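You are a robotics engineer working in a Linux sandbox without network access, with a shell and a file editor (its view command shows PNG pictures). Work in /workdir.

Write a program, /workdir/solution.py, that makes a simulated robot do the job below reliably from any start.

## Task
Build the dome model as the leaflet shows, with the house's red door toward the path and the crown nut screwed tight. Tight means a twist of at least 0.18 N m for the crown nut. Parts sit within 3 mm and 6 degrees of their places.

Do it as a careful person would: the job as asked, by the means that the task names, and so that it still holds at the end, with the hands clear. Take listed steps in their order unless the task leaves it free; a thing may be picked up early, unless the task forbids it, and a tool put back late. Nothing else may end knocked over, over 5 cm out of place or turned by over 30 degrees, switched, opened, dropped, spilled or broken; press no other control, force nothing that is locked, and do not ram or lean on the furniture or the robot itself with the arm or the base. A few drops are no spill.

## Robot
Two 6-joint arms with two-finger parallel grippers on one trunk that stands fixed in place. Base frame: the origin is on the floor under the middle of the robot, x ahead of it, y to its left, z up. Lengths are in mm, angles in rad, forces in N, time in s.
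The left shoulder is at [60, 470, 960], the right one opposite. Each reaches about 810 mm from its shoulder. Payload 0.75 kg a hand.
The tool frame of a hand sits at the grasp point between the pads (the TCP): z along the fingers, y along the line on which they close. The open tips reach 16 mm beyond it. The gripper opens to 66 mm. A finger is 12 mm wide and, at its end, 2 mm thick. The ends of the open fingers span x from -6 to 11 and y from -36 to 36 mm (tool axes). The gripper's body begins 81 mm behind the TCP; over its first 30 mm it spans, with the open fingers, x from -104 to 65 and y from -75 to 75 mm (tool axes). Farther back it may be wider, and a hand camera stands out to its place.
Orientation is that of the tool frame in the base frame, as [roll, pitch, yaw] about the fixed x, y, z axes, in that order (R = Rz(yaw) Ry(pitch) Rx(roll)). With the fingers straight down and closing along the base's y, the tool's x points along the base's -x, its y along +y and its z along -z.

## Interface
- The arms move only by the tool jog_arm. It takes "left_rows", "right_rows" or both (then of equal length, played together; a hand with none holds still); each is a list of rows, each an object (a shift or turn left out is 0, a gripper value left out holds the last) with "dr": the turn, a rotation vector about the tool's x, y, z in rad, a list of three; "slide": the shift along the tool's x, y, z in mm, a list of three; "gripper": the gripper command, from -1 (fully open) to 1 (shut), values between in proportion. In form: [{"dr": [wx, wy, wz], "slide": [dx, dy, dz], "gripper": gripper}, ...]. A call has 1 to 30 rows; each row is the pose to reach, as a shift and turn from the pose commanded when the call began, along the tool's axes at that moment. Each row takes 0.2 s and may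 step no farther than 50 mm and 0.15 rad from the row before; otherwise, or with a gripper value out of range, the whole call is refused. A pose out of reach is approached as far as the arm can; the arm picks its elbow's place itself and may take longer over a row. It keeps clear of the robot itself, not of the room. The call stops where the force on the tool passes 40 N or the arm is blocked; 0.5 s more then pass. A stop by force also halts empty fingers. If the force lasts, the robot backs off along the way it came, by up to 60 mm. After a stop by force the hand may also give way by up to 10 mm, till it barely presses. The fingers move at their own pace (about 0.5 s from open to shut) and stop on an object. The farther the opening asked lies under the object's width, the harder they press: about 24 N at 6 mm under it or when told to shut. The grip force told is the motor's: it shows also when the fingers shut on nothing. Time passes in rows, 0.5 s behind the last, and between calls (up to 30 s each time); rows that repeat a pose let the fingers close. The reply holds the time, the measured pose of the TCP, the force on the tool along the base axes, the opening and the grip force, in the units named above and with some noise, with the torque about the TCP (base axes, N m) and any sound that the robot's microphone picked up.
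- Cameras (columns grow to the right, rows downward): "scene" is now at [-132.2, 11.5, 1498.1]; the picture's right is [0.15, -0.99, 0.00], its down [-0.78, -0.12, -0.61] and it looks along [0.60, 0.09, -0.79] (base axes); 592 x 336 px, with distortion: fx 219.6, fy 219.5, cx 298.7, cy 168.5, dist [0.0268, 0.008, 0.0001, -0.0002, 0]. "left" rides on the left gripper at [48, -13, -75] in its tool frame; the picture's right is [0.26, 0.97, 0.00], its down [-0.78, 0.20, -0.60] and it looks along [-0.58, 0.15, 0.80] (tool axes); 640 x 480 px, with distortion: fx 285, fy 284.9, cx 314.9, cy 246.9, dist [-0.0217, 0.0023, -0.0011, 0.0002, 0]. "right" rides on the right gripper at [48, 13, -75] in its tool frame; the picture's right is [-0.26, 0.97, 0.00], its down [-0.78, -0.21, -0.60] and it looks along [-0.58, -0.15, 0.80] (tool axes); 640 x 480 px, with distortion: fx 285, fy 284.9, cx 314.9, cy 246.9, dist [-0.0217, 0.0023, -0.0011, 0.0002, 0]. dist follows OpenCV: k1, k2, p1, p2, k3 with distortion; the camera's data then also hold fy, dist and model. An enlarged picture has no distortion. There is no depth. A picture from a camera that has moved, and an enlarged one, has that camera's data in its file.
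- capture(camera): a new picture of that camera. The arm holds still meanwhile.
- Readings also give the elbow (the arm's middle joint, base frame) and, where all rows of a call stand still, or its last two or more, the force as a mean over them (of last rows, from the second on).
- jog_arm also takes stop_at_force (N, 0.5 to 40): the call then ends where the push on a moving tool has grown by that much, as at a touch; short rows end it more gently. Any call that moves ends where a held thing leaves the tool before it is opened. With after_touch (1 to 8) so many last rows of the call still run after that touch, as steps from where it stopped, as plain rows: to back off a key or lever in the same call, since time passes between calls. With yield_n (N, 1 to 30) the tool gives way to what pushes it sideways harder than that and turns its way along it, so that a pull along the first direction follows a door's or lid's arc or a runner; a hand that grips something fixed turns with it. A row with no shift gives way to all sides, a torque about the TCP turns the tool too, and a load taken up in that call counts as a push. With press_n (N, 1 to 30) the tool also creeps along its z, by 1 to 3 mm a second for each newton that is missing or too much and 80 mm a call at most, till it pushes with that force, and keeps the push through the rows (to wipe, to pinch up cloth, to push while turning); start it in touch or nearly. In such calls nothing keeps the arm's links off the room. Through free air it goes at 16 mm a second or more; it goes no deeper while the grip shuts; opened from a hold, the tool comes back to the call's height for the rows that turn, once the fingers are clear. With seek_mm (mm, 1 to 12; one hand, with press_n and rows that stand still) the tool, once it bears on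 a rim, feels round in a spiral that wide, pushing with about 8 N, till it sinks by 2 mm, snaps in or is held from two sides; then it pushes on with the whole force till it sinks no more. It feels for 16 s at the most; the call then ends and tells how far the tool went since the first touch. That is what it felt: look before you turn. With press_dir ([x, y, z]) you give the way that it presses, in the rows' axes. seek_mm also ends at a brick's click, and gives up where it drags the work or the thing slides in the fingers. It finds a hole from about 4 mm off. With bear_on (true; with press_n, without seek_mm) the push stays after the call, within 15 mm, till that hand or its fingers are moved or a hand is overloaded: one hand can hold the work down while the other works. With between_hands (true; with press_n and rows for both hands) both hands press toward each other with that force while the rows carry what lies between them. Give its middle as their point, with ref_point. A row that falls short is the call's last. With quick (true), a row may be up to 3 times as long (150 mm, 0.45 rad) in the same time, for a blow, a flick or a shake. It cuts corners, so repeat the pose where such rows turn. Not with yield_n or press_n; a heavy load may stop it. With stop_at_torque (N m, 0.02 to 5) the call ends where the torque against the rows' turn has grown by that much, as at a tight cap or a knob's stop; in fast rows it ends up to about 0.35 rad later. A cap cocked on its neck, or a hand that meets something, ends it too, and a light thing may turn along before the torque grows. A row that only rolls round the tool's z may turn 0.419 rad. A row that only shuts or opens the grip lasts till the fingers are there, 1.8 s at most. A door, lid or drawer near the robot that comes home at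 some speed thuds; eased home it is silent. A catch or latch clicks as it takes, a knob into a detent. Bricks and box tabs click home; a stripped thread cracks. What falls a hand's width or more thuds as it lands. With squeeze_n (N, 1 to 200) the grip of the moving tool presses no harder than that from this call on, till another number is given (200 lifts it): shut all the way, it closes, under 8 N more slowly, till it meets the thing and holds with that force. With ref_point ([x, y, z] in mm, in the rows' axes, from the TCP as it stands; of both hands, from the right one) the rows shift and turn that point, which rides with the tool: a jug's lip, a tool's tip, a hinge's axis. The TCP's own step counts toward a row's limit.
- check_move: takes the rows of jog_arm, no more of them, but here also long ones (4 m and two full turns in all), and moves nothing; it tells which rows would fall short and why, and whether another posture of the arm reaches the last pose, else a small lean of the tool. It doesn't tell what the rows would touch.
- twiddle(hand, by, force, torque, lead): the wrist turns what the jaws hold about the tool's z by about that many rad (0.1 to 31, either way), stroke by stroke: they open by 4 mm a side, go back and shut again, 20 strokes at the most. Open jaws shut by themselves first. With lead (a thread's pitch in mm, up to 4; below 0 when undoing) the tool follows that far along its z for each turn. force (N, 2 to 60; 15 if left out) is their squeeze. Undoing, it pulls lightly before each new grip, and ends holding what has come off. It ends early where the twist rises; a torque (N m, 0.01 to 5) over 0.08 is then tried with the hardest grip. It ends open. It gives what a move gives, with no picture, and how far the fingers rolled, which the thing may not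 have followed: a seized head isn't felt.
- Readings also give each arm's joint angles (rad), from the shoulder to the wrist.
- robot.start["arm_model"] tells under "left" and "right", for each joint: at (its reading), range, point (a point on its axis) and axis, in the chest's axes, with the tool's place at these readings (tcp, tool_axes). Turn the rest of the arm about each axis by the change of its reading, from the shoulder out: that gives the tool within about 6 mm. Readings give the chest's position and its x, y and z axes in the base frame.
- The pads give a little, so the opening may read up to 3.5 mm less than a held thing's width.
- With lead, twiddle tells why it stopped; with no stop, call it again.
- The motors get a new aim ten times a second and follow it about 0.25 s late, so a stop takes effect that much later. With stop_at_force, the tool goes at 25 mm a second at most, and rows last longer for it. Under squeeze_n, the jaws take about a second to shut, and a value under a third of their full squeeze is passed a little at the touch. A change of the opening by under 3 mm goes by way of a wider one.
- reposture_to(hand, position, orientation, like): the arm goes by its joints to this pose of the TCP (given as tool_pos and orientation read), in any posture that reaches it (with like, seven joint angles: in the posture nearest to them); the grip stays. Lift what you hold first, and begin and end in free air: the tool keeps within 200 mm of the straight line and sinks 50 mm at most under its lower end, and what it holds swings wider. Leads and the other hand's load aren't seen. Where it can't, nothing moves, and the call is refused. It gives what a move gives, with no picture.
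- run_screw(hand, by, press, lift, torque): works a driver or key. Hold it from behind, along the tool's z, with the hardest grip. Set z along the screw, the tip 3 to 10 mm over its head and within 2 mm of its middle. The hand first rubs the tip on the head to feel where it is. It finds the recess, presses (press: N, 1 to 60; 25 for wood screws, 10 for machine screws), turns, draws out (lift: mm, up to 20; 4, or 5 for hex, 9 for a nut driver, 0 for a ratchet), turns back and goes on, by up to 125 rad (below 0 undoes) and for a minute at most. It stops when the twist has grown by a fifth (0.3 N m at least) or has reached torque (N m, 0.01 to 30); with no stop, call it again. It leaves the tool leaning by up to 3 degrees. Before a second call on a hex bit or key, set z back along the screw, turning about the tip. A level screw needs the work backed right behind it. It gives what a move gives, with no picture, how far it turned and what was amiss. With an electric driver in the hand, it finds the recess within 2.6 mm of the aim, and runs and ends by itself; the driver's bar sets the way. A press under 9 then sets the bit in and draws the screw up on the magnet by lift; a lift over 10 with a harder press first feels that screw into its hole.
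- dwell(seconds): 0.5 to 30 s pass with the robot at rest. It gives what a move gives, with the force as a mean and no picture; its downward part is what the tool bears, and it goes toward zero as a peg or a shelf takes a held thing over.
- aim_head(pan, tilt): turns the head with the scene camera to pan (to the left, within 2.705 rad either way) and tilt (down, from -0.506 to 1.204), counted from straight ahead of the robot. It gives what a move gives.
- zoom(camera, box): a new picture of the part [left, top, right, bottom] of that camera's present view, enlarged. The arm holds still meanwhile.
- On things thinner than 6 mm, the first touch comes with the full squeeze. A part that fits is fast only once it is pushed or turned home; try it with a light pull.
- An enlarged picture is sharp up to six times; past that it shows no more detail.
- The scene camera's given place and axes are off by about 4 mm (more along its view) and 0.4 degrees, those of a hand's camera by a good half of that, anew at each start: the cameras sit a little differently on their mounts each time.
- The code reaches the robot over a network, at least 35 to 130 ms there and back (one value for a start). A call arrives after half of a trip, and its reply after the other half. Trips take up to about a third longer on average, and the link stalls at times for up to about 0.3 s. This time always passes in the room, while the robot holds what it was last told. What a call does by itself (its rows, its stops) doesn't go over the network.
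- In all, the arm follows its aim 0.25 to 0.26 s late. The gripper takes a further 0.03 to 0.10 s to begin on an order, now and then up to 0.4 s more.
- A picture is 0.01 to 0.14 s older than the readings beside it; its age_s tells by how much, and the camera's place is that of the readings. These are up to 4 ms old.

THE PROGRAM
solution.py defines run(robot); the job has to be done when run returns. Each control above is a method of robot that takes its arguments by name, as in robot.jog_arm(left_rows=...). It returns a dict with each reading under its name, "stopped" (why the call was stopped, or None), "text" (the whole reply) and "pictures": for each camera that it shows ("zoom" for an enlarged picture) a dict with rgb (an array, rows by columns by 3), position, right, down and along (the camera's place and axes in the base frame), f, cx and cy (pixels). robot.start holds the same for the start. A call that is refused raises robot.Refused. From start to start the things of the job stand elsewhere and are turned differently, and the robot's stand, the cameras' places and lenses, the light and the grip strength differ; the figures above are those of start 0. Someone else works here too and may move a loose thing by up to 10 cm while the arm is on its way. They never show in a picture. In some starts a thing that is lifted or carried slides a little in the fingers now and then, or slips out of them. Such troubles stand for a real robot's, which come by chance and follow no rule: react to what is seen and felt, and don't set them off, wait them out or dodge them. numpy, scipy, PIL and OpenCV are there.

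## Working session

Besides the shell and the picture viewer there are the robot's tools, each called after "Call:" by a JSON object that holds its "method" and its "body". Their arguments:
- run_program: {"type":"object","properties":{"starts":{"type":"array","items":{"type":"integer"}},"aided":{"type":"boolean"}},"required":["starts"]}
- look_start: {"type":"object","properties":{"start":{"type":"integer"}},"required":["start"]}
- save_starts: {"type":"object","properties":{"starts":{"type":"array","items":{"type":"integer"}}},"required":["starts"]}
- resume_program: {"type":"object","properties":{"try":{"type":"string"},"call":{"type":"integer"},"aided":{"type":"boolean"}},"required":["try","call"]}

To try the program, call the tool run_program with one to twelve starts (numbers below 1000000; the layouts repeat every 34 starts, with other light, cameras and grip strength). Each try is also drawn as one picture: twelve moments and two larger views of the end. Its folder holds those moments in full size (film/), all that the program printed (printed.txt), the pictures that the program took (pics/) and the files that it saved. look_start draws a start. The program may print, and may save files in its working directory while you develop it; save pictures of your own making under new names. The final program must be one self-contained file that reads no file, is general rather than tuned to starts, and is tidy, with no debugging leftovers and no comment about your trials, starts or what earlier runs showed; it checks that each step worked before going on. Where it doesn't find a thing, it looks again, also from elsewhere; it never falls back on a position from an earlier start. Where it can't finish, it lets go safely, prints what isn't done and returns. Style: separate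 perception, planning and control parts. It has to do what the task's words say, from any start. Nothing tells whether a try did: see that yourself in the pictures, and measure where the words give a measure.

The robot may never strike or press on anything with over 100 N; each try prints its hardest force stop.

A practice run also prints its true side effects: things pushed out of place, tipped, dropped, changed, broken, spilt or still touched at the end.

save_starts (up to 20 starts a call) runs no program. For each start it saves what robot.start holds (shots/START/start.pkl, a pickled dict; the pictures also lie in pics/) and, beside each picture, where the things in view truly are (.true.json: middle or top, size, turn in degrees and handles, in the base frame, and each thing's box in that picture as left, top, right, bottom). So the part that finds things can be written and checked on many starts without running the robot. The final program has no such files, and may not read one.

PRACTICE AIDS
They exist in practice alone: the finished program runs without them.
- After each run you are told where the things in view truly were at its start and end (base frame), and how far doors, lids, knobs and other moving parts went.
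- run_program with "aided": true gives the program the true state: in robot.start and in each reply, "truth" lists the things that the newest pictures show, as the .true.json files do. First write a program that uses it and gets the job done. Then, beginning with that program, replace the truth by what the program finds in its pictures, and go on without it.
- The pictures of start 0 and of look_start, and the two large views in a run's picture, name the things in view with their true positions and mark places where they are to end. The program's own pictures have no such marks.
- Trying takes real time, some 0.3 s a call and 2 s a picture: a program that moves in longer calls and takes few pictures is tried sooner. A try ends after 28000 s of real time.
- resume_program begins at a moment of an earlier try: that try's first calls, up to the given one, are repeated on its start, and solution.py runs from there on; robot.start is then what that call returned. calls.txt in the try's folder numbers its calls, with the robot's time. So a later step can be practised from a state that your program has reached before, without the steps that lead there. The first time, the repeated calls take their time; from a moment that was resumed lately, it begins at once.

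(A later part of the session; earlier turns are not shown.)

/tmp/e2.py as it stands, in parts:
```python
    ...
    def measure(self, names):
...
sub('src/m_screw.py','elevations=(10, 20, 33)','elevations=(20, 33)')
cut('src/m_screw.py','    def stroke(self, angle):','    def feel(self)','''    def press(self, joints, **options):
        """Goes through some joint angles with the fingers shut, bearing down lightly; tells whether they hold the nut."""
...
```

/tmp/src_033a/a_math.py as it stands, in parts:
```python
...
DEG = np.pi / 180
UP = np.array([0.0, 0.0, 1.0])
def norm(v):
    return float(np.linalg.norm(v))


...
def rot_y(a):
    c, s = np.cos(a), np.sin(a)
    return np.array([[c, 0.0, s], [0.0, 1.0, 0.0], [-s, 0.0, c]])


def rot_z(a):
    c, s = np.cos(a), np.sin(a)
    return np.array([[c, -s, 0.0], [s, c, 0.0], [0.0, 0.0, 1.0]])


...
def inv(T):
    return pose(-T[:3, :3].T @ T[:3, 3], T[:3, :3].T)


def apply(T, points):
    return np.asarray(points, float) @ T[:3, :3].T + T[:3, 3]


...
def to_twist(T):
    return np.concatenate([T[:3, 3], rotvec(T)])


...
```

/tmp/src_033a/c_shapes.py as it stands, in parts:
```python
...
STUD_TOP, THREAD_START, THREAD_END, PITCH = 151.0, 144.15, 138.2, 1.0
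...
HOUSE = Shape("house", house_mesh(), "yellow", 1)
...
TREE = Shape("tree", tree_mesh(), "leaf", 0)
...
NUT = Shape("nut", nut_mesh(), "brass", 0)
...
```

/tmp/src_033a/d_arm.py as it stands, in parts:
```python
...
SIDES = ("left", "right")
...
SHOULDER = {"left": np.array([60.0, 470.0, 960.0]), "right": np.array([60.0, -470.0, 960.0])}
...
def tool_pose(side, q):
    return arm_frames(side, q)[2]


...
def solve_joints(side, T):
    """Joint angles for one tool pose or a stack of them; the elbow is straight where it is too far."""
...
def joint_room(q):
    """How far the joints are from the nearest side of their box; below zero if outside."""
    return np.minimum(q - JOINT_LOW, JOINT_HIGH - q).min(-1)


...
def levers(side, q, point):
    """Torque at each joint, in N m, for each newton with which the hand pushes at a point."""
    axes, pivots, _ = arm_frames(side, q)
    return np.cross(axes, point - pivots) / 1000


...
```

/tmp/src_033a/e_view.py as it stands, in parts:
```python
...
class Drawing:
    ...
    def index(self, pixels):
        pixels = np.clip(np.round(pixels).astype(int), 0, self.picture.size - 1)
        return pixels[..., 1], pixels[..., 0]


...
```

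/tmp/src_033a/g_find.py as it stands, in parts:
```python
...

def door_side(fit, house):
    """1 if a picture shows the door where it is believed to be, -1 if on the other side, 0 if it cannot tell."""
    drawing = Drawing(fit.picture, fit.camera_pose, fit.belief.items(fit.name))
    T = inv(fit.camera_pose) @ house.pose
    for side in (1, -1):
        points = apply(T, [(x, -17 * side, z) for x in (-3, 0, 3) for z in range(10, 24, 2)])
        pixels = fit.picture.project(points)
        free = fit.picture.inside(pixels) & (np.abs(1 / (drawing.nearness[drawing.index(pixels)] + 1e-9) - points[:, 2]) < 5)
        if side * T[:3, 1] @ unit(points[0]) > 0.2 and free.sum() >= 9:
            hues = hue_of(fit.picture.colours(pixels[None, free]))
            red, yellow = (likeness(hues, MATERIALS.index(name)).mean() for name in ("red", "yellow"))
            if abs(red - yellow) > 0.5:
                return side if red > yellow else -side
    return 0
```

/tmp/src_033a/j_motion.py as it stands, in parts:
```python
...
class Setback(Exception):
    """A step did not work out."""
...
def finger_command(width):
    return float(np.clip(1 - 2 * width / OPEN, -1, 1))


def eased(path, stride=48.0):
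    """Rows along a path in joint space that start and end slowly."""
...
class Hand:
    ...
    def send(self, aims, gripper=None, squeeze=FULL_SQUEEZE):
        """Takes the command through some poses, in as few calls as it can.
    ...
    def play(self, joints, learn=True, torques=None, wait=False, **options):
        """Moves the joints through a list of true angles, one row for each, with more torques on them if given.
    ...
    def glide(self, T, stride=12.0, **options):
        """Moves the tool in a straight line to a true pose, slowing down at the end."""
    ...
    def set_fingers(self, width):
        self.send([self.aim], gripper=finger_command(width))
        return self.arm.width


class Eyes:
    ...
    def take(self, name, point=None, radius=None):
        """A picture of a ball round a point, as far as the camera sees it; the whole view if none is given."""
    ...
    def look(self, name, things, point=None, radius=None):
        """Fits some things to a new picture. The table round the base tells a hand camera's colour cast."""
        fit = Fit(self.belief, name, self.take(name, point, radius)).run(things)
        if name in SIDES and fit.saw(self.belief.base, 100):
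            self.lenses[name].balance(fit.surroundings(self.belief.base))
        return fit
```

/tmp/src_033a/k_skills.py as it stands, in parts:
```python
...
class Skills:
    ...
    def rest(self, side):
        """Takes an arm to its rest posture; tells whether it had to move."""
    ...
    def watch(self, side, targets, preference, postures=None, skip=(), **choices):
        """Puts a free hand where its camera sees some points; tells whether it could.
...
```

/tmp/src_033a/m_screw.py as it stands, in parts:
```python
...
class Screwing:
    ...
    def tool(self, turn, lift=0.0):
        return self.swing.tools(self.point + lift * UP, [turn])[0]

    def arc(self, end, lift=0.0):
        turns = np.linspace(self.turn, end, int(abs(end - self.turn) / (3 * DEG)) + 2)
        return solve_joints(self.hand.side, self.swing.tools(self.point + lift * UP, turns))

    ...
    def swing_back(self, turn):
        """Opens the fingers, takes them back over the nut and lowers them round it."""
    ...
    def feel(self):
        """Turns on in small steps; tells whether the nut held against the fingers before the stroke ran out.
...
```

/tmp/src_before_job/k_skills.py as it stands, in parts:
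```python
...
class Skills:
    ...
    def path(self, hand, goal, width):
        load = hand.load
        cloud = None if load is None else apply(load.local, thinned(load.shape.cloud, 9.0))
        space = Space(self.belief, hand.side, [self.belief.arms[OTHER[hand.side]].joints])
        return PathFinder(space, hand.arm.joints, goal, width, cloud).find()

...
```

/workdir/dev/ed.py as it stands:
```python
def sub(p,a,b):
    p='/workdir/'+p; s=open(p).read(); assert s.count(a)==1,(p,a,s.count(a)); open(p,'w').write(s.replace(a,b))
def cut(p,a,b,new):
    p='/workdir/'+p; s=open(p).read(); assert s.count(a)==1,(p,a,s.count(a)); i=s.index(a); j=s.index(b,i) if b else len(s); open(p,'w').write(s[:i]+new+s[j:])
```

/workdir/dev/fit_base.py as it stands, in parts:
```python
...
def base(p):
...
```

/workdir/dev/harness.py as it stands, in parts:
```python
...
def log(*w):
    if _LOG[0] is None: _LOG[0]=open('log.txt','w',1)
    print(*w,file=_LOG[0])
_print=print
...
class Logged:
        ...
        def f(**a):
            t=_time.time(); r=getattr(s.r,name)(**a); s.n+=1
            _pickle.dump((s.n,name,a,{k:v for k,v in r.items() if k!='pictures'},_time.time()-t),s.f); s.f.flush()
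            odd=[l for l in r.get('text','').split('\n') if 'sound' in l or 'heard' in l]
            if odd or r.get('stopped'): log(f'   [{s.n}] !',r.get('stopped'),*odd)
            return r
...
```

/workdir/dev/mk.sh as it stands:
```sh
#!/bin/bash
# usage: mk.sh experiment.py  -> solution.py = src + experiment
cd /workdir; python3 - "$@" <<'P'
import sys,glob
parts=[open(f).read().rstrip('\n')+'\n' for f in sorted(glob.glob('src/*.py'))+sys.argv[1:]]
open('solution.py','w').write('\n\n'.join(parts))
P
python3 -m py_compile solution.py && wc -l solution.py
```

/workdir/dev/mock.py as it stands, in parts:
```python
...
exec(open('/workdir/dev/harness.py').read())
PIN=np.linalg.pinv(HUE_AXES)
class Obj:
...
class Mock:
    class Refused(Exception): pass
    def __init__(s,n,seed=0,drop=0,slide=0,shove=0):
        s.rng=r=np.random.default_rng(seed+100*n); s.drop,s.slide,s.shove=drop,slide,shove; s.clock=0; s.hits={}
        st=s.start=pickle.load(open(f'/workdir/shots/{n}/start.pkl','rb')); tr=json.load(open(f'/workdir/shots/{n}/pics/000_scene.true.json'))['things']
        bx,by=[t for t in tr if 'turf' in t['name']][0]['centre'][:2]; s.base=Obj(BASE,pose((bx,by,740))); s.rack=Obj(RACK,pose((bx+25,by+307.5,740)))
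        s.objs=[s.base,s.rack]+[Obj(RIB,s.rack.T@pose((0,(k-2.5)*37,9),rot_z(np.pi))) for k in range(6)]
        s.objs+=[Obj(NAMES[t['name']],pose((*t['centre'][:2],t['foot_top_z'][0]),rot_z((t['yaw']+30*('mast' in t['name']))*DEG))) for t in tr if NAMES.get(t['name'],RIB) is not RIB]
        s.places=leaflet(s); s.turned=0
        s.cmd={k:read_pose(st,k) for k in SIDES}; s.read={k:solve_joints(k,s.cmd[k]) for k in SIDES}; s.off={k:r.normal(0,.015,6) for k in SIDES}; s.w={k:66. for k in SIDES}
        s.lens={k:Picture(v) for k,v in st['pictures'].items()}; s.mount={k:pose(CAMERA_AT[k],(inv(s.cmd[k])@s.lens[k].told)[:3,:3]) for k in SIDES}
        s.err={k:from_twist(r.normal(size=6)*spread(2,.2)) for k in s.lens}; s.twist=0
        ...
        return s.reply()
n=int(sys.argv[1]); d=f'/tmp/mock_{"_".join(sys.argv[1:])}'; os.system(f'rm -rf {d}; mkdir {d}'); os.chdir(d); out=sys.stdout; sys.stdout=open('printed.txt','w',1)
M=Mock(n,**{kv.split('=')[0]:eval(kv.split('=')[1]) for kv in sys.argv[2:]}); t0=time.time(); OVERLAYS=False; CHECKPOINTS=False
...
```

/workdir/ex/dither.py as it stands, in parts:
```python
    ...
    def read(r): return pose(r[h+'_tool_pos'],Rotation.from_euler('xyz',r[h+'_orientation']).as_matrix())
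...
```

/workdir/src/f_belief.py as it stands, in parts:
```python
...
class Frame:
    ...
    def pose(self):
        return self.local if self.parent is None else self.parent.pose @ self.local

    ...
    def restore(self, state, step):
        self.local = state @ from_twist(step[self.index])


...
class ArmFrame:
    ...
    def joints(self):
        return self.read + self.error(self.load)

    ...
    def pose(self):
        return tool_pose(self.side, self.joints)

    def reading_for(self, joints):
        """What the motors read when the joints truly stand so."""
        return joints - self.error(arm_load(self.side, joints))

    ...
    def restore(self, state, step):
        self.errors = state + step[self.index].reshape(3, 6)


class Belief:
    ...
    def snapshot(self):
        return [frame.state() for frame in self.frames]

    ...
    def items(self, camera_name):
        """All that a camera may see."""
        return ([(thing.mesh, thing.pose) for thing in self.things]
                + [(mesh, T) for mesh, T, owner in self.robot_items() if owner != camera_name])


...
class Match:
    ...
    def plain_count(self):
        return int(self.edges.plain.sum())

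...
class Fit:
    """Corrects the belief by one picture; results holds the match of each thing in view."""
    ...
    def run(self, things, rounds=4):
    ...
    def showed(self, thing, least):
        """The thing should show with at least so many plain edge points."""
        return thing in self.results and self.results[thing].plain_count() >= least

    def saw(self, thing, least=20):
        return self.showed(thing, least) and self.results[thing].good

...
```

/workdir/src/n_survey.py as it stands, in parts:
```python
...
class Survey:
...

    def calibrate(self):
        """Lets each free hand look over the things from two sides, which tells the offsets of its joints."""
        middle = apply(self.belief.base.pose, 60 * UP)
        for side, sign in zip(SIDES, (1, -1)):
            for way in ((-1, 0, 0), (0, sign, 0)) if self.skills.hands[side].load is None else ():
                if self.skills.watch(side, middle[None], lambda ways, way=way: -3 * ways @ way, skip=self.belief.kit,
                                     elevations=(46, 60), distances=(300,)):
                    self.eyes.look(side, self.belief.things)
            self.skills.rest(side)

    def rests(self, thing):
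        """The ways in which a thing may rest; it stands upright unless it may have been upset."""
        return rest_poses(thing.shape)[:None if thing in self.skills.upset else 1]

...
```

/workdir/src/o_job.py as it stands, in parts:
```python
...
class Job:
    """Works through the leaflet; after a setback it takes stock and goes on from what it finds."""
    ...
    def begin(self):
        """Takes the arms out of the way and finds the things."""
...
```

```bash
cd /workdir; python3 - <<'E'
s=open('/tmp/e2.py').read()
i=s.index("cut('src/m_screw.py','    def stroke")
s=s[:i]+'''cut('src/m_screw.py','    def stroke(self, angle):','    def feel(self)','''+"'''"+'''    def step_back(self, lift):
        """Lets go of the nut and looks at it with both cameras; tells whether it showed."""
        self.hand.set_fingers(self.GAP)
        self.hand.glide(self.tool(self.turn, lift), learn=False)
        return self.measure([self.watcher, self.hand.side])

    def grip(self, turn):
        for _ in range(3):
            self.swing_back(turn)
            self.hand.set_fingers(0, squeeze=self.SQUEEZE)
            if self.held:
                return
            self.step_back(18)
        raise Setback("the fingers slide off the nut")

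    def stroke(self, angle):
        """Turns the nut, bearing down lightly."""
        hand, rows = self.hand, eased(self.arc(self.turn - angle), 30)
        rows = np.concatenate([rows, rows[-1:], rows[-1:]])
        torques = np.array([levers(hand.side, q, self.point) @ (-2.5 * UP) for q in rows])
        self.turn -= angle
        hand.play(rows, learn=False, torques=torques)
        if not self.held:
            raise Setback("the fingers came off the nut")
        self.advance(angle * PITCH / (2 * np.pi))

'''+"'''"+''')
sub('src/m_screw.py',"""    @property
    def twist(self):""","""    @property
    def held(self):
        return 20 < self.hand.arm.width < 39

    @property
    def twist(self):""")
sub('src/m_screw.py',"self.swing_back(swing.first if free","self.grip(swing.first if free")
sub('src/m_screw.py',"swing, hand, felt = self.swing, self.hand, 0","swing, felt = self.swing, 0")
sub('src/m_screw.py',"""        hand.set_fingers(self.GAP)
        hand.glide(self.tool(self.turn, 35), learn=False)
        if not (self.measure([self.watcher, hand.side]) and""","""        if not (self.step_back(35) and""")
sub('src/j_motion.py',"""    def set_fingers(self, width):
        self.send([self.aim], gripper=finger_command(width))""","""    def set_fingers(self, width, **options):
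        self.send([self.aim], gripper=finger_command(width), **options)""")
'''
open('/tmp/e2.py','w').write(s)
E
python3 /tmp/e2.py; grep -n "wait" src/*.py | grep -v waiting; sed -n 60,150p src/m_screw.py
```

```text
src/j_motion.py:118:    def play(self, joints, learn=True, torques=None, wait=False, **options):
src/j_motion.py:121:        With wait, the fingers move first.
src/j_motion.py:125:        aims, last = [self.aim] * wait, self.arm.read
src/m_screw.py:87:        hand.play([*eased([hand.arm.joints, *self.arc(turn, 18)]), *descent], wait=True, gripper=finger_command(self.GAP))
src/o_job.py:56:        """The part for a place: one in a hand, in its way, or astray, before those that wait; from right to left."""
        fits = [self.skills.eyes.look(name, dome, self.nut.middle, 110) for name in names]
        self.advance(0)
        return any(fit.saw(self.nut, 10) for fit in fits)

    def get_ready(self):
        skills, swing, hand = self.skills, self.swing, self.hand
        if swing.angle < 20 * DEG:
            raise Setback("no hand can turn the nut")
        tools = np.array([self.tool(turn) for turn in np.linspace(swing.last, swing.first, 5)])
        skills.make_room(hand.side, tools)
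        skills.move(hand, solve_joints(hand.side, self.tool(swing.last, 35)), self.GAP)
        self.turn, side = swing.last, OTHER[hand.side]
        if skills.watch(side, apply(self.nut.pose, [2 * UP, 8 * UP]), lambda ways: 2 * ways[:, 2],
                        solve_joints(hand.side, tools), [self.nut, self.mast], elevations=(20, 33)):
            self.watcher = side
        else:
            skills.rest(side)
        for name in (self.watcher, hand.side):
            skills.eyes.look(name, self.belief.things)
        hand.glide(self.tool(self.turn, 18))
        if not self.measure([hand.side, self.watcher]):
            raise Setback("the nut does not show on the stud")

    def swing_back(self, turn):
        """Opens the fingers, takes them back over the nut and lowers them round it."""
        hand = self.hand
        descent = solve_joints(hand.side, np.array([self.tool(turn, lift) for lift in (18, 12, 7, 3, 0)]))
        hand.play([*eased([hand.arm.joints, *self.arc(turn, 18)]), *descent], wait=True, gripper=finger_command(self.GAP))
        self.turn = turn
        for attempt in range(7):
            miss, ease = apply(hand.arm.pose, PAD) - apply(self.tool(turn), PAD), 1 + 0.1 * attempt
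            if -1.7 < miss[2] / ease < 2.7 and norm(miss[:2]) / ease < 2.5:
                return
            if miss[2] > 0 and attempt % 3 < 2:
                hand.carry_on([shifted(hand.arm.pose, -share * miss) for share in (0, 0.4, 0.8)])
            else:
                hand.run_up(self.tool(turn, 18), self.tool(turn, 1))
        raise Setback("the fingers do not get round the nut")

    def step_back(self, lift):
        """Lets go of the nut and looks at it with both cameras; tells whether it showed."""
        self.hand.set_fingers(self.GAP)
        self.hand.glide(self.tool(self.turn, lift), learn=False)
        return self.measure([self.watcher, self.hand.side])

    def grip(self, turn):
        for _ in range(3):
            self.swing_back(turn)
            self.hand.set_fingers(0, squeeze=self.SQUEEZE)
            if self.held:
                return
            self.step_back(18)
        raise Setback("the fingers slide off the nut")

    def stroke(self, angle):
        """Turns the nut, bearing down lightly."""
        hand, rows = self.hand, eased(self.arc(self.turn - angle), 30)
        rows = np.concatenate([rows, rows[-1:], rows[-1:]])
        torques = np.array([levers(hand.side, q, self.point) @ (-2.5 * UP) for q in rows])
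        self.turn -= angle
        hand.play(rows, learn=False, torques=torques)
        if not self.held:
            raise Setback("the fingers came off the nut")
        self.advance(angle * PITCH / (2 * np.pi))

    def feel(self):
        """Turns on in small steps; tells whether the nut held against the fingers before the stroke ran out.

        It does where the twist is high, or where it has risen and the knurl's corners force the fingers apart.
        """
        widths, twists = [], []
        while self.turn - self.swing.last > 5 * DEG:
            self.stroke(min(8 * DEG, self.turn - self.swing.last))
            widths.append(self.hand.arm.width)
            twists.append(self.twist)
            if twists[-1] > self.TIGHT or (widths[-1] - min(widths) > 0.9 and np.ptp(twists) > 0.15):
                return True
        return False

    def run(self):
        """Ends when the nut has held against two grips and is seen on its seat."""
        self.get_ready()
        swing, felt = self.swing, 0
        for _ in range(int((self.thread_left + 4 * np.pi) / swing.angle) + 6):
            free = 0 if felt else min(self.thread_left - 0.6 * np.pi, swing.angle)
            self.grip(swing.first if free > 0 else min(swing.first, swing.last + 120 * DEG))
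            if free > 10 * DEG:
                self.stroke(free)
            felt += self.feel()
            if felt == 2:
                break
```

```bash
cd /workdir; sed -i 's/s.off={k:r.normal(0,.015,6) for k in SIDES}/s.off={k:off*r.normal(size=6)*np.array([.9,.5,.45,2.5,1.7,2.8])*DEG for k in SIDES}/; s/def __init__(s,n,seed=0,drop=0,slide=0,shove=0)/def __init__(s,n,seed=0,drop=0,slide=0,shove=0,off=1)/' dev/mock.py; dev/mk.sh dev/harness.py; cd dev; (OMP_NUM_THREADS=1 python3 mock.py 0 off=1.5 & OMP_NUM_THREADS=1 python3 mock.py 18 shove=0.08 seed=2 ; wait)
```

```text
3289 solution.py
0 off=1.5 seated 13 turned 38 hits {} 89s
## shoved hoop
## shoved nut
## shoved nut
## shoved nut
## shoved nut
Setback: the right hand does not see the nut where it was
## shoved nut
Setback: the right hand does not see the nut where it was
18 shove=0.08 seed=2 seated 13 turned 38 hits {} 113s
```

```bash
cd /workdir/dev; python3 - <<'E'
s=open('mock.py').read()
i=s.index("n=int(sys.argv[1]); d=f'/tmp/mock_")
open('mock_begin.py','w').write(s[:i]+'''
d=f'/tmp/mockb_{sys.argv[1]}'; os.system(f'rm -rf {d}; mkdir {d}'); os.chdir(d); CHECKPOINTS=False
for n in eval(sys.argv[1]):
    M=Mock(n,seed=7,off=float(sys.argv[2])); t0=time.time(); job=Job(Logged(M)); job.begin(); b=job.belief; out=[]
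    for side in SIDES:
        errs=[]
        for p in job.places:
            if p.shape in(HOUSE,TREE,NUT):
                for lean in(35,55):
                    at=b.base.pose@pose(p.local[:3,3] if p.shape is not NUT else 170*UP); a=np.arctan2(*(at[:3,3]-SHOULDER[side])[1::-1])
                    T=pose(at[:3,3]+20*UP,rot_z(a)@rot_y(-lean*DEG)@np.diag([-1.,1,-1])); q=solve_joints(side,T)
                    if joint_room(q)<0: continue
                    true=tool_pose(side,b.arms[side].reading_for(q)+M.off[side]); e=to_twist(inv(inv(b.base.pose)@T)@inv(M.base.T)@true); errs.append((norm(e[:3]),norm(e[3:])/DEG))
        out+=[side,(M.off[side]/DEG).round(1),np.max(errs,0).round(1)]
    _print(n,*out,len(b.missing),'%.0fs'%(time.time()-t0),flush=True)
''')
E
(OMP_NUM_THREADS=1 python3 mock_begin.py 'range(0,10)' 1.6 > /tmp/b1.txt 2>&1 & OMP_NUM_THREADS=1 python3 mock_begin.py 'range(10,20)' 1.6 > /tmp/b2.txt 2>&1; wait); cat /tmp/b1.txt /tmp/b2.txt
```

```text
sh: -c: line 1: syntax error near unexpected token `('
sh: -c: line 1: `rm -rf /tmp/mockb_range(0,10); mkdir /tmp/mockb_range(0,10)'
Traceback (most recent call last):
  File "/workdir/dev/mock_begin.py", line 88, in <module>
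    d=f'/tmp/mockb_{sys.argv[1]}'; os.system(f'rm -rf {d}; mkdir {d}'); os.chdir(d); CHECKPOINTS=False
                                                                        ~~~~~~~~^^^
FileNotFoundError: [Errno 2] No such file or directory: '/tmp/mockb_range(0,10)'
sh: -c: line 1: syntax error near unexpected token `('
sh: -c: line 1: `rm -rf /tmp/mockb_range(10,20); mkdir /tmp/mockb_range(10,20)'
Traceback (most recent call last):
  File "/workdir/dev/mock_begin.py", line 88, in <module>
    d=f'/tmp/mockb_{sys.argv[1]}'; os.system(f'rm -rf {d}; mkdir {d}'); os.chdir(d); CHECKPOINTS=False
                                                                        ~~~~~~~~^^^
FileNotFoundError: [Errno 2] No such file or directory: '/tmp/mockb_range(10,20)'
```

```bash
cd /workdir/dev; sed -i "s#d=f'/tmp/mockb_{sys.argv\[1\]}'#d=f'/tmp/mockb_{os.getpid()}'#" mock_begin.py
(OMP_NUM_THREADS=1 python3 mock_begin.py 'range(0,10)' 1.6 > /tmp/b1.txt 2>&1 & OMP_NUM_THREADS=1 python3 mock_begin.py 'range(10,20)' 1.6 > /tmp/b2.txt 2>&1; wait); cat /tmp/b1.txt /tmp/b2.txt
```

```text
0 left [ 0.   0.2 -0.2 -3.6 -1.2 -4.4] [1.2 0.1] right [ 0.1  1.1 -0.4 -2.5  1.3  1.6] [2.2 0.2] 0 9s
1 left [ 0.5 -1.5 -0.   7.1 -4.1  2.7] [0.4 0.1] right [-0.9  1.3 -0.3 -2.4  4.6  5.9] [3.2 0.3] 0 9s
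2 left [ 0.7 -1.3  0.1 -3.3 -2.6  3.3] [1.2 0.2] right [-1.1  0.6 -0.4 10.1  4.3  5.2] [0.5 0.3] 0 9s
3 left [-0.3  0.6  0.3 -0.9 -2.8 -5.6] [1.4 0.2] right [ 1.6  1.  -1.8  2.1 -3.7 -3.2] [1.9 0.1] 0 8s
4 left [ 0.6 -0.1  0.7 -3.7  2.3 -0.6] [1.7 0.1] right [ 0.5  0.5 -0.3  1.  -3.7  3.9] [1.3 0.2] 0 9s
5 left [-0.5  1.3  1.   9.5 -0.5  8.3] [26.5 10.3] right [-1.1 -0.7  0.4  4.3  0.2 -2.9] [1.3 0.4] 0 10s
6 left [-0.4 -0.2 -0.8  0.3 -0.8  8.8] [4.2 0.6] right [-0.3  0.1  0.6 -1.4 -5.5  0.5] [2.7 0.3] 0 9s
7 left [-0.2 -2.1  1.3 -2.8 -1.9  0.4] [1.3 0.2] right [ 0.2  0.  -0.8  2.5 -0.2 -3. ] [2.3 0.2] 0 9s
8 left [ 0.9 -1.4 -0.7 -3.1 -0.7 11.1] [1.4 0.2] right [-0.1 -0.2  0.  -1.   3.3 -4.3] [0.6 0.1] 0 9s
9 left [-0.2 -1.  -0.4  2.   1.9  5.4] [1.  0.1] right [-3.3 -0.6 -0.2  2.6 -0.5 -6.3] [1.2 0.3] 0 9s
10 left [-1.5 -1.   0.1  3.2  1.4  1.1] [1.  0.3] right [-1.9  1.1 -1.4 -2.8 -1.6  8.9] [2.9 0.2] 0 9s
11 left [ 1.8 -0.1 -0.5 -2.5 -2.8 -1.9] [1.1 0.2] right [-1.2  1.  -1.2 -2.1 -1.1 -0.2] [1.6 0.2] 0 8s
12 left [-0.3  1.   0.5  2.5  0.4 -0.9] [1.3 0.2] right [ 1.8 -0.5 -1.1 -5.5  1.6  2.4] [1.4 0.4] 0 9s
13 left [-2.3 -0.8 -0.7 -1.   1.8  3.2] [1.2 0.4] right [1.7 1.6 1.5 8.7 5.5 0.1] [5.4 0.3] 0 8s
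14 left [ 0.3 -1.5 -0.1  8.9 -2.5 -4.2] [2.1 0.2] right [ 0.6  1.3  0.9 -4.9 -2.4  3.1] [2.  0.2] 0 9s
15 left [ 1.6 -0.   0.7  1.6 -1.5  4.2] [1.6 0.1] right [ 0.1 -0.6  0.6 -3.   1.3  4.2] [1.2 0.3] 0 9s
16 left [ 0.5 -0.1  0.1 -0.6  2.1 -5.7] [1.1 0.2] right [-0.1 -0.6 -0.2  2.7  0.2  9.7] [0.8 0.1] 0 9s
17 left [ 1.9  1.2 -1.4  0.  -1.9 -1.3] [1.2 0.2] right [ 0.7  0.5  0.5 -5.  -4.  -0.2] [1.2 0.2] 0 9s
18 left [ 0.9 -1.7 -1.8  5.6 -1.2 -4.8] [2.4 0.4] right [-1.7 -0.9 -0.   4.2 -3.1 -1. ] [1.3 0.1] 0 9s
19 left [ 1.6  0.7 -0.9 -1.1 -5.6 -4.2] [2.1 0.1] right [ 1.1  0.7 -0.7  5.9  0.9  2.7] [2.2 0.3] 0 9s
```

```bash
cd /tmp; for d in mockb_*/; do grep -c . $d/log.txt; done; grep -h "look left\|look right" mockb_*/log.txt | cut -c1-170 | awk 'NR>=28 && NR<=44'
```

```text
94
92
   [34] look left: base:0.04/304 rack:0.02/188 rib:0.12/60 rib:0.10/58 hoop:0.84/55 rib:0.17/55 rib:0.05/47
   [36] look left: base:0.01/294 hoop:0.12/120 tree:0.00/42 roof:0.17/28 house:0.00/21 nut:0.00/12
   [40] look right: base:0.82/287 hoop:0.87/153 rack:0.84/108
   [42] look right: base:0.84/297 rack:0.78/150 rib:0.85/38 hoop:0.87/37 tree:0.83/31 rib:0.84/30 mast:0.83/15 rib:0.75/8 rib:0.75/5 rib:0.72/5 rib:0.65/3
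   [45] look left: rack:0.09/251 rib:0.33/42 tree:0.00/20 rib:0.18/20
   [49] look right: hoop:0.83/137 base:0.72/106 house:0.80/87 mast:0.76/42 roof:0.84/41 nut:0.82/22 tree:0.80/19 rack:0.69/16
   [50] look right: house:0.86/261
   [30] look left: base:0.28/311 rack:0.07/225 rib:0.83/58 rib:0.82/52 rib:0.87/51 rib:0.04/46 rib:0.26/10
   [32] look left: base:0.70/292 hoop:0.82/104 house:0.60/37 roof:0.81/23 nut:0.83/15
   [36] look right: base:0.81/297 rack:0.74/187 house:0.76/65 hoop:0.86/60
   [38] look right: base:0.83/292 rack:0.75/168 house:0.78/71 rib:0.83/40 rib:0.80/34 tree:0.86/22 mast:0.82/15 rib:0.65/8 rib:0.66/7 rib:0.64/6 rib:0.72/5
   [41] look left: rack:0.80/230 base:0.82/141 rib:0.80/60 rib:0.85/46 rib:0.20/42 rib:0.86/34 tree:0.84/28 tree:0.83/26
   [31] look left: base:0.82/302 rack:0.83/188 rib:0.87/63 rib:0.87/56 house:0.84/53 hoop:0.86/20
   [33] look left: base:0.83/301 rack:0.83/166 hoop:0.85/77 house:0.84/35 roof:0.81/24 nut:0.85/17
   [36] look right: base:0.83/300 rack:0.84/119 hoop:0.86/96 rib:0.86/20 rib:0.86/12
   [39] look right: base:0.84/288 rack:0.78/210 hoop:0.84/70 mast:0.85/33 rib:0.80/28 tree:0.85/13
   [42] look left: rack:0.82/245 base:0.81/91 rib:0.79/58 rib:0.86/45 rib:0.86/42 rib:0.79/39 rib:0.86/37 tree:0.85/28 rib:0.81/20
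```

```bash
cd /workdir; cat > /tmp/e3.py <<'E'
import sys; sys.path.insert(0,'/workdir/dev')
from ed import *
sub('src/g_find.py','''def door_side(fit, house):''','''def find_bearings(belief, side, picture):
    """Fits an arm of which little is known to a view of the base, from several guesses of its wrist's roll."""
    before, P = belief.snapshot(), belief.P
    for roll in np.array([0, -6, 6, -12, 12]) * DEG:
        belief.restore(before, roll * (np.arange(len(P)) == belief.arms[side].index[5]))
        if Fit(belief, side, picture).run([belief.base]).saw(belief.base, 100):
            belief.P = P
            return True
        belief.P = P
    belief.restore(before)
    return False


def door_side(fit, house):''')
E
echo
```

```text
(no output)
```

```bash
cd /workdir; cat > /tmp/e3.py <<'E'
import sys; sys.path.insert(0,'/workdir/dev')
from ed import *
sub('src/g_find.py','''def door_side(fit, house):''','''def find_bearings(belief, side, picture):
    """Fits an arm of which little is known to a view of the base, from several guesses of its wrist's roll."""
    before, P = belief.snapshot(), belief.P
    outcomes = [(0, before, P)]
    for roll in np.array([0, -6, 6, -12, 12]) * DEG:
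        belief.P = P
        belief.restore(before, roll * (np.arange(len(P)) == belief.arms[side].index[5]))
        fit = Fit(belief, side, picture).run(belief.things)
        if fit.saw(belief.base, 100):
            score = sum(match.quality * match.plain_count() for match in fit.results.values())
            outcomes.append((score * (1 - 0.5 * abs(roll)), belief.snapshot(), belief.P))
    _, state, belief.P = max(outcomes, key=lambda outcome: outcome[0])
    belief.restore(state)
    return len(outcomes) > 1


def door_side(fit, house):''')
cut('src/n_survey.py','    def calibrate(self):','    def rests(self','''    def calibrate(self):
        """Lets each hand look over the things from two sides, which tells the offsets of its joints."""
        belief, middle = self.belief, apply(self.belief.base.pose, [60 * UP])
        for side, sign in zip(SIDES, (1, -1)):
            sights = 0
            for way in ((-1, 0, 0), (0, sign, 0), (-0.7, 0.7 * sign, 0), (-0.7, -0.7 * sign, 0)):
                if sights < 2 and self.skills.watch(side, middle, lambda ways: -3 * ways @ way, skip=belief.kit,
                                                    elevations=(46, 60), distances=(300,)):
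                    sights += find_bearings(belief, side, self.eyes.take(side))
            self.skills.rest(side)

''')
E
python3 /tmp/e3.py; cd dev; cat >> harness.py <<'E'
_bear=find_bearings
def find_bearings(belief,side,picture):
    r=_bear(belief,side,picture); P=belief.P; st=belief.snapshot(); f=Fit(belief,side,picture).run(belief.things); belief.P=P; belief.restore(st)
    log(f'   [{_R[0].n}] bearings {side}',r,belief.arms[side].errors[0]/DEG,' '.join(f'{t.shape.name}:{m.quality:.2f}/{m.plain_count()}' for t,m in f.results.items())); return r
E
rm -rf /tmp/mockb_*; (OMP_NUM_THREADS=1 python3 mock_begin.py 'range(0,10)' 2.0 > /tmp/b1.txt 2>&1 & OMP_NUM_THREADS=1 python3 mock_begin.py 'range(10,20)' 2.0 > /tmp/b2.txt 2>&1; wait); cat /tmp/b1.txt /tmp/b2.txt; grep -h "bearings.*False" /tmp/mockb_*/log.txt | cut -c1-150
```

```text
0 left [ 0.   0.3 -0.2 -4.5 -1.5 -5.6] [1.4 0.1] right [ 0.1  1.3 -0.4 -3.1  1.7  2. ] [2.4 0.2] 0 14s
1 left [ 0.7 -1.9 -0.   8.9 -5.1  3.4] [0.9 0.1] right [-1.1  1.6 -0.4 -3.   5.8  7.4] [3.7 0.3] 0 14s
2 left [ 0.9 -1.6  0.1 -4.1 -3.3  4.1] [1.4 0.2] right [-1.4  0.8 -0.5 12.6  5.3  6.5] [0.8 0.2] 0 15s
3 left [-0.4  0.8  0.3 -1.2 -3.5 -7. ] [2.  0.2] right [ 2.   1.2 -2.3  2.6 -4.6 -4. ] [2.1 0.2] 0 14s
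4 left [ 0.8 -0.1  0.9 -4.6  2.8 -0.8] [1.7 0.1] right [ 0.7  0.6 -0.3  1.3 -4.7  4.9] [1.5 0.2] 0 16s
5 left [-0.6  1.6  1.3 11.9 -0.7 10.4] [2.1 0.2] right [-1.3 -0.8  0.6  5.4  0.3 -3.6] [1.3 0.5] 0 15s
6 left [-0.5 -0.3 -1.   0.4 -1.  11. ] [1.1 0.1] right [-0.4  0.1  0.7 -1.7 -6.8  0.6] [1.2 0.1] 0 15s
7 left [-0.3 -2.7  1.7 -3.5 -2.4  0.4] [1.5 0.2] right [ 0.3  0.  -1.   3.2 -0.3 -3.7] [2.  0.2] 0 15s
8 left [ 1.1 -1.8 -0.8 -3.9 -0.9 13.9] [1.6 0.3] right [-0.1 -0.3  0.  -1.2  4.2 -5.4] [0.7 0.1] 0 13s
9 left [-0.3 -1.3 -0.5  2.5  2.4  6.7] [1.  0.2] right [-4.1 -0.7 -0.2  3.2 -0.7 -7.9] [1.2 0.3] 0 13s
10 left [-1.9 -1.3  0.1  4.1  1.8  1.4] [1.1 0.3] right [-2.3  1.4 -1.8 -3.5 -2.  11.1] [2.8 0.2] 0 14s
11 left [ 2.2 -0.1 -0.7 -3.1 -3.5 -2.4] [0.8 0.2] right [-1.5  1.3 -1.5 -2.6 -1.3 -0.3] [1.9 0.2] 0 14s
12 left [-0.4  1.2  0.7  3.1  0.5 -1.1] [1.3 0.2] right [ 2.3 -0.7 -1.4 -6.8  2.1  3.1] [1.4 0.4] 0 15s
13 left [-2.9 -1.  -0.9 -1.3  2.2  4. ] [1.6 0.4] right [ 2.1  2.   1.9 10.9  6.8  0.1] [6.4 0.4] 0 18s
14 left [ 0.4 -1.9 -0.1 11.1 -3.1 -5.2] [2.9 0.3] right [ 0.7  1.6  1.1 -6.1 -3.   3.9] [2.4 0.2] 0 17s
15 left [ 2.  -0.   0.8  2.  -1.8  5.3] [2.3 0.3] right [ 0.2 -0.8  0.8 -3.8  1.6  5.3] [9.8 3.7] 0 15s
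16 left [ 0.6 -0.1  0.1 -0.8  2.7 -7.1] [1.2 0.2] right [-0.1 -0.8 -0.3  3.4  0.2 12.1] [0.7 0.2] 0 14s
17 left [ 2.3  1.5 -1.8  0.  -2.3 -1.6] [1.4 0.2] right [ 0.8  0.6  0.6 -6.2 -5.  -0.3] [1.2 0.2] 0 18s
18 left [ 1.1 -2.2 -2.2  6.9 -1.5 -6. ] [3.1 0.5] right [-2.1 -1.2 -0.   5.3 -3.9 -1.3] [1.5 0.1] 0 14s
19 left [ 2.   0.9 -1.1 -1.3 -7.  -5.2] [2.7 0.1] right [ 1.4  0.8 -0.8  7.4  1.2  3.4] [1.9 0.1] 0 13s
```

```bash
cd /tmp; grep -h "bearings\|look right" mockb_*/log.txt | cut -c1-220 | awk '/bearings left/ && /\[ *[12]\.[0-9]* +-?0\.[0-9]* +0\.[0-9]* +[12]/ {f=6} f>0{print; f--}' | head -40
```

```text
(no output)
```

```bash
cd /tmp; grep -c bearings mockb_*/log.txt; for d in mockb_*/; do grep -h "bearings" $d/log.txt | cut -c1-220 | sed -n 21,24p; done; tail -3 /workdir/dev/harness.py | cut -c1-100
```

```text
mockb_9139/log.txt:0
mockb_9140/log.txt:0
def find_bearings(belief,side,picture):
    r=_bear(belief,side,picture); P=belief.P; st=belief.snapshot(); f=Fit(belief,side,picture).run(b
    log(f'   [{_R[0].n}] bearings {side}',r,belief.arms[side].errors[0]/DEG,' '.join(f'{t.shape.name
```

```bash
cd /workdir/dev; sed -i "s#^PIN=np.linalg.pinv#import lib2; lib2.find_bearings=find_bearings; lib2.admit=admit\nPIN=np.linalg.pinv#" mock.py mock_begin.py; rm -rf /tmp/mockb_*;  OMP_NUM_THREADS=1 python3 mock_begin.py '[15]' 2.0; grep -h "bearings\|look" /tmp/mockb_*/log.txt | cut -c1-240
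```

```text
15 left [ 2.  -0.   0.8  2.  -1.8  5.3] [2.3 0.3] right [ 0.2 -0.8  0.8 -3.8  1.6  5.3] [9.8 3.7] 0 14s
   [12] look scene: base:0.84/271
   [13] look scene: base:0.82/303
   [27] look scene: base:0.83/307
   [33] bearings left True [ 1.77  0.03  0.06  2.08 -1.2   5.12] base:0.84/300 rack:0.85/193 rib:0.86/76 rib:0.87/72 roof:0.82/48 rib:0.84/21
   [35] bearings left True [ 1.93 -0.01  0.27  2.08 -1.67  5.17] base:0.84/296 rack:0.81/187 hoop:0.86/74 roof:0.82/35 house:0.78/16 nut:0.84/11 rib:0.84/11
   [38] bearings right True [ 0.16 -0.07  0.07 -4.    1.53  4.79] base:0.81/291 hoop:0.86/101 rack:0.85/74 rib:0.87/37 rib:0.86/34 rib:0.86/32 rib:0.86/24 rib:0.85/24 rib:0.83/22
   [41] bearings right True [ 0.48  0.16 -1.94 -3.56  3.95  8.51] base:0.83/302 rack:0.74/166 mast:0.83/39 rib:0.84/37 rib:0.84/31 tree:0.83/25 hoop:0.86/20 rib:0.75/8 rib:0.70/8 rib:0.74/5 rib:0.72/4
   [44] look left: rack:0.81/262 base:0.80/204 hoop:0.82/90 rib:0.86/57 rib:0.87/55 rib:0.85/42 tree:0.84/28 roof:0.78/27 house:0.61/23 nut:0.80/17
   [46] look scene: house:0.86/102
```

```bash
cd /workdir; python3 - <<'E'
import sys; sys.path.insert(0,'/workdir/dev')
from ed import *
sub('src/n_survey.py','''                    sights += find_bearings(belief, side, self.eyes.take(side))
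''','''                    if sights or find_bearings(belief, side, self.eyes.take(side)):
                        sights += self.eyes.look(side, belief.things).saw(belief.base)
''')
E
cd dev; rm -rf /tmp/mockb_*; (OMP_NUM_THREADS=1 python3 mock_begin.py 'range(0,10)' 2.0 > /tmp/b1.txt 2>&1 & OMP_NUM_THREADS=1 python3 mock_begin.py 'range(10,20)' 2.0 > /tmp/b2.txt 2>&1; wait); cat /tmp/b1.txt /tmp/b2.txt; grep -h "bearings.*False" /tmp/mockb_*/log.txt | cut -c1-150
```

```text
0 left [ 0.   0.3 -0.2 -4.5 -1.5 -5.6] [1.4 0.1] right [ 0.1  1.3 -0.4 -3.1  1.7  2. ] [2.5 0.2] 0 12s
1 left [ 0.7 -1.9 -0.   8.9 -5.1  3.4] [1.  0.1] right [-1.1  1.6 -0.4 -3.   5.8  7.4] [3.5 0.3] 0 14s
2 left [ 0.9 -1.6  0.1 -4.1 -3.3  4.1] [1.4 0.2] right [-1.4  0.8 -0.5 12.6  5.3  6.5] [1.1 0.2] 0 14s
3 left [-0.4  0.8  0.3 -1.2 -3.5 -7. ] [2.  0.2] right [ 2.   1.2 -2.3  2.6 -4.6 -4. ] [2.5 0.2] 0 12s
4 left [ 0.8 -0.1  0.9 -4.6  2.8 -0.8] [1.8 0.1] right [ 0.7  0.6 -0.3  1.3 -4.7  4.9] [1.6 0.2] 0 13s
5 left [-0.6  1.6  1.3 11.9 -0.7 10.4] [2.2 0.2] right [-1.3 -0.8  0.6  5.4  0.3 -3.6] [1.1 0.4] 0 13s
6 left [-0.5 -0.3 -1.   0.4 -1.  11. ] [1.1 0.2] right [-0.4  0.1  0.7 -1.7 -6.8  0.6] [1.3 0.1] 0 12s
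7 left [-0.3 -2.7  1.7 -3.5 -2.4  0.4] [1.3 0.1] right [ 0.3  0.  -1.   3.2 -0.3 -3.7] [2.1 0.2] 0 12s
8 left [ 1.1 -1.8 -0.8 -3.9 -0.9 13.9] [1.6 0.2] right [-0.1 -0.3  0.  -1.2  4.2 -5.4] [0.8 0.1] 0 12s
9 left [-0.3 -1.3 -0.5  2.5  2.4  6.7] [1.1 0.2] right [-4.1 -0.7 -0.2  3.2 -0.7 -7.9] [1.2 0.3] 0 12s
10 left [-1.9 -1.3  0.1  4.1  1.8  1.4] [1.1 0.2] right [-2.3  1.4 -1.8 -3.5 -2.  11.1] [3.2 0.2] 0 12s
11 left [ 2.2 -0.1 -0.7 -3.1 -3.5 -2.4] [0.8 0.2] right [-1.5  1.3 -1.5 -2.6 -1.3 -0.3] [2.3 0.2] 0 13s
12 left [-0.4  1.2  0.7  3.1  0.5 -1.1] [1.3 0.2] right [ 2.3 -0.7 -1.4 -6.8  2.1  3.1] [1.2 0.4] 0 13s
13 left [-2.9 -1.  -0.9 -1.3  2.2  4. ] [1.8 0.4] right [ 2.1  2.   1.9 10.9  6.8  0.1] [5.8 0.3] 0 17s
14 left [ 0.4 -1.9 -0.1 11.1 -3.1 -5.2] [2.6 0.3] right [ 0.7  1.6  1.1 -6.1 -3.   3.9] [2.7 0.2] 0 14s
15 left [ 2.  -0.   0.8  2.  -1.8  5.3] [1.6 0.1] right [ 0.2 -0.8  0.8 -3.8  1.6  5.3] [1.3 0.3] 0 13s
16 left [ 0.6 -0.1  0.1 -0.8  2.7 -7.1] [1.1 0.2] right [-0.1 -0.8 -0.3  3.4  0.2 12.1] [0.7 0.2] 0 12s
17 left [ 2.3  1.5 -1.8  0.  -2.3 -1.6] [1.4 0.2] right [ 0.8  0.6  0.6 -6.2 -5.  -0.3] [1.2 0.1] 0 14s
18 left [ 1.1 -2.2 -2.2  6.9 -1.5 -6. ] [3.  0.4] right [-2.1 -1.2 -0.   5.3 -3.9 -1.3] [1.5 0.1] 0 13s
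19 left [ 2.   0.9 -1.1 -1.3 -7.  -5.2] [2.7 0.2] right [ 1.4  0.8 -0.8  7.4  1.2  3.4] [2.2 0.1] 0 12s
   [35] bearings right False [ 0. -0. -0.  0. -0.  0.] base:0.01/303 hoop:0.07/152 rack:0.03/144 mast:0.00/31
   [31] bearings left False [-0.  0.  0.  0.  0. -0.] base:0.02/299 rack:0.18/81 hoop:0.00/42 rib:0.06/29 rib:0.11/13
```

```bash
cd /workdir; dev/mk.sh dev/harness.py; cp -r src /tmp/src_033; df -h /workdir /tmp | tail -2; du -sh runs
```

```text
3311 solution.py
/dev/vda        252G  6.7G   75G   9% /
/dev/vda        252G  6.7G   75G   9% /
5.1G	runs
```

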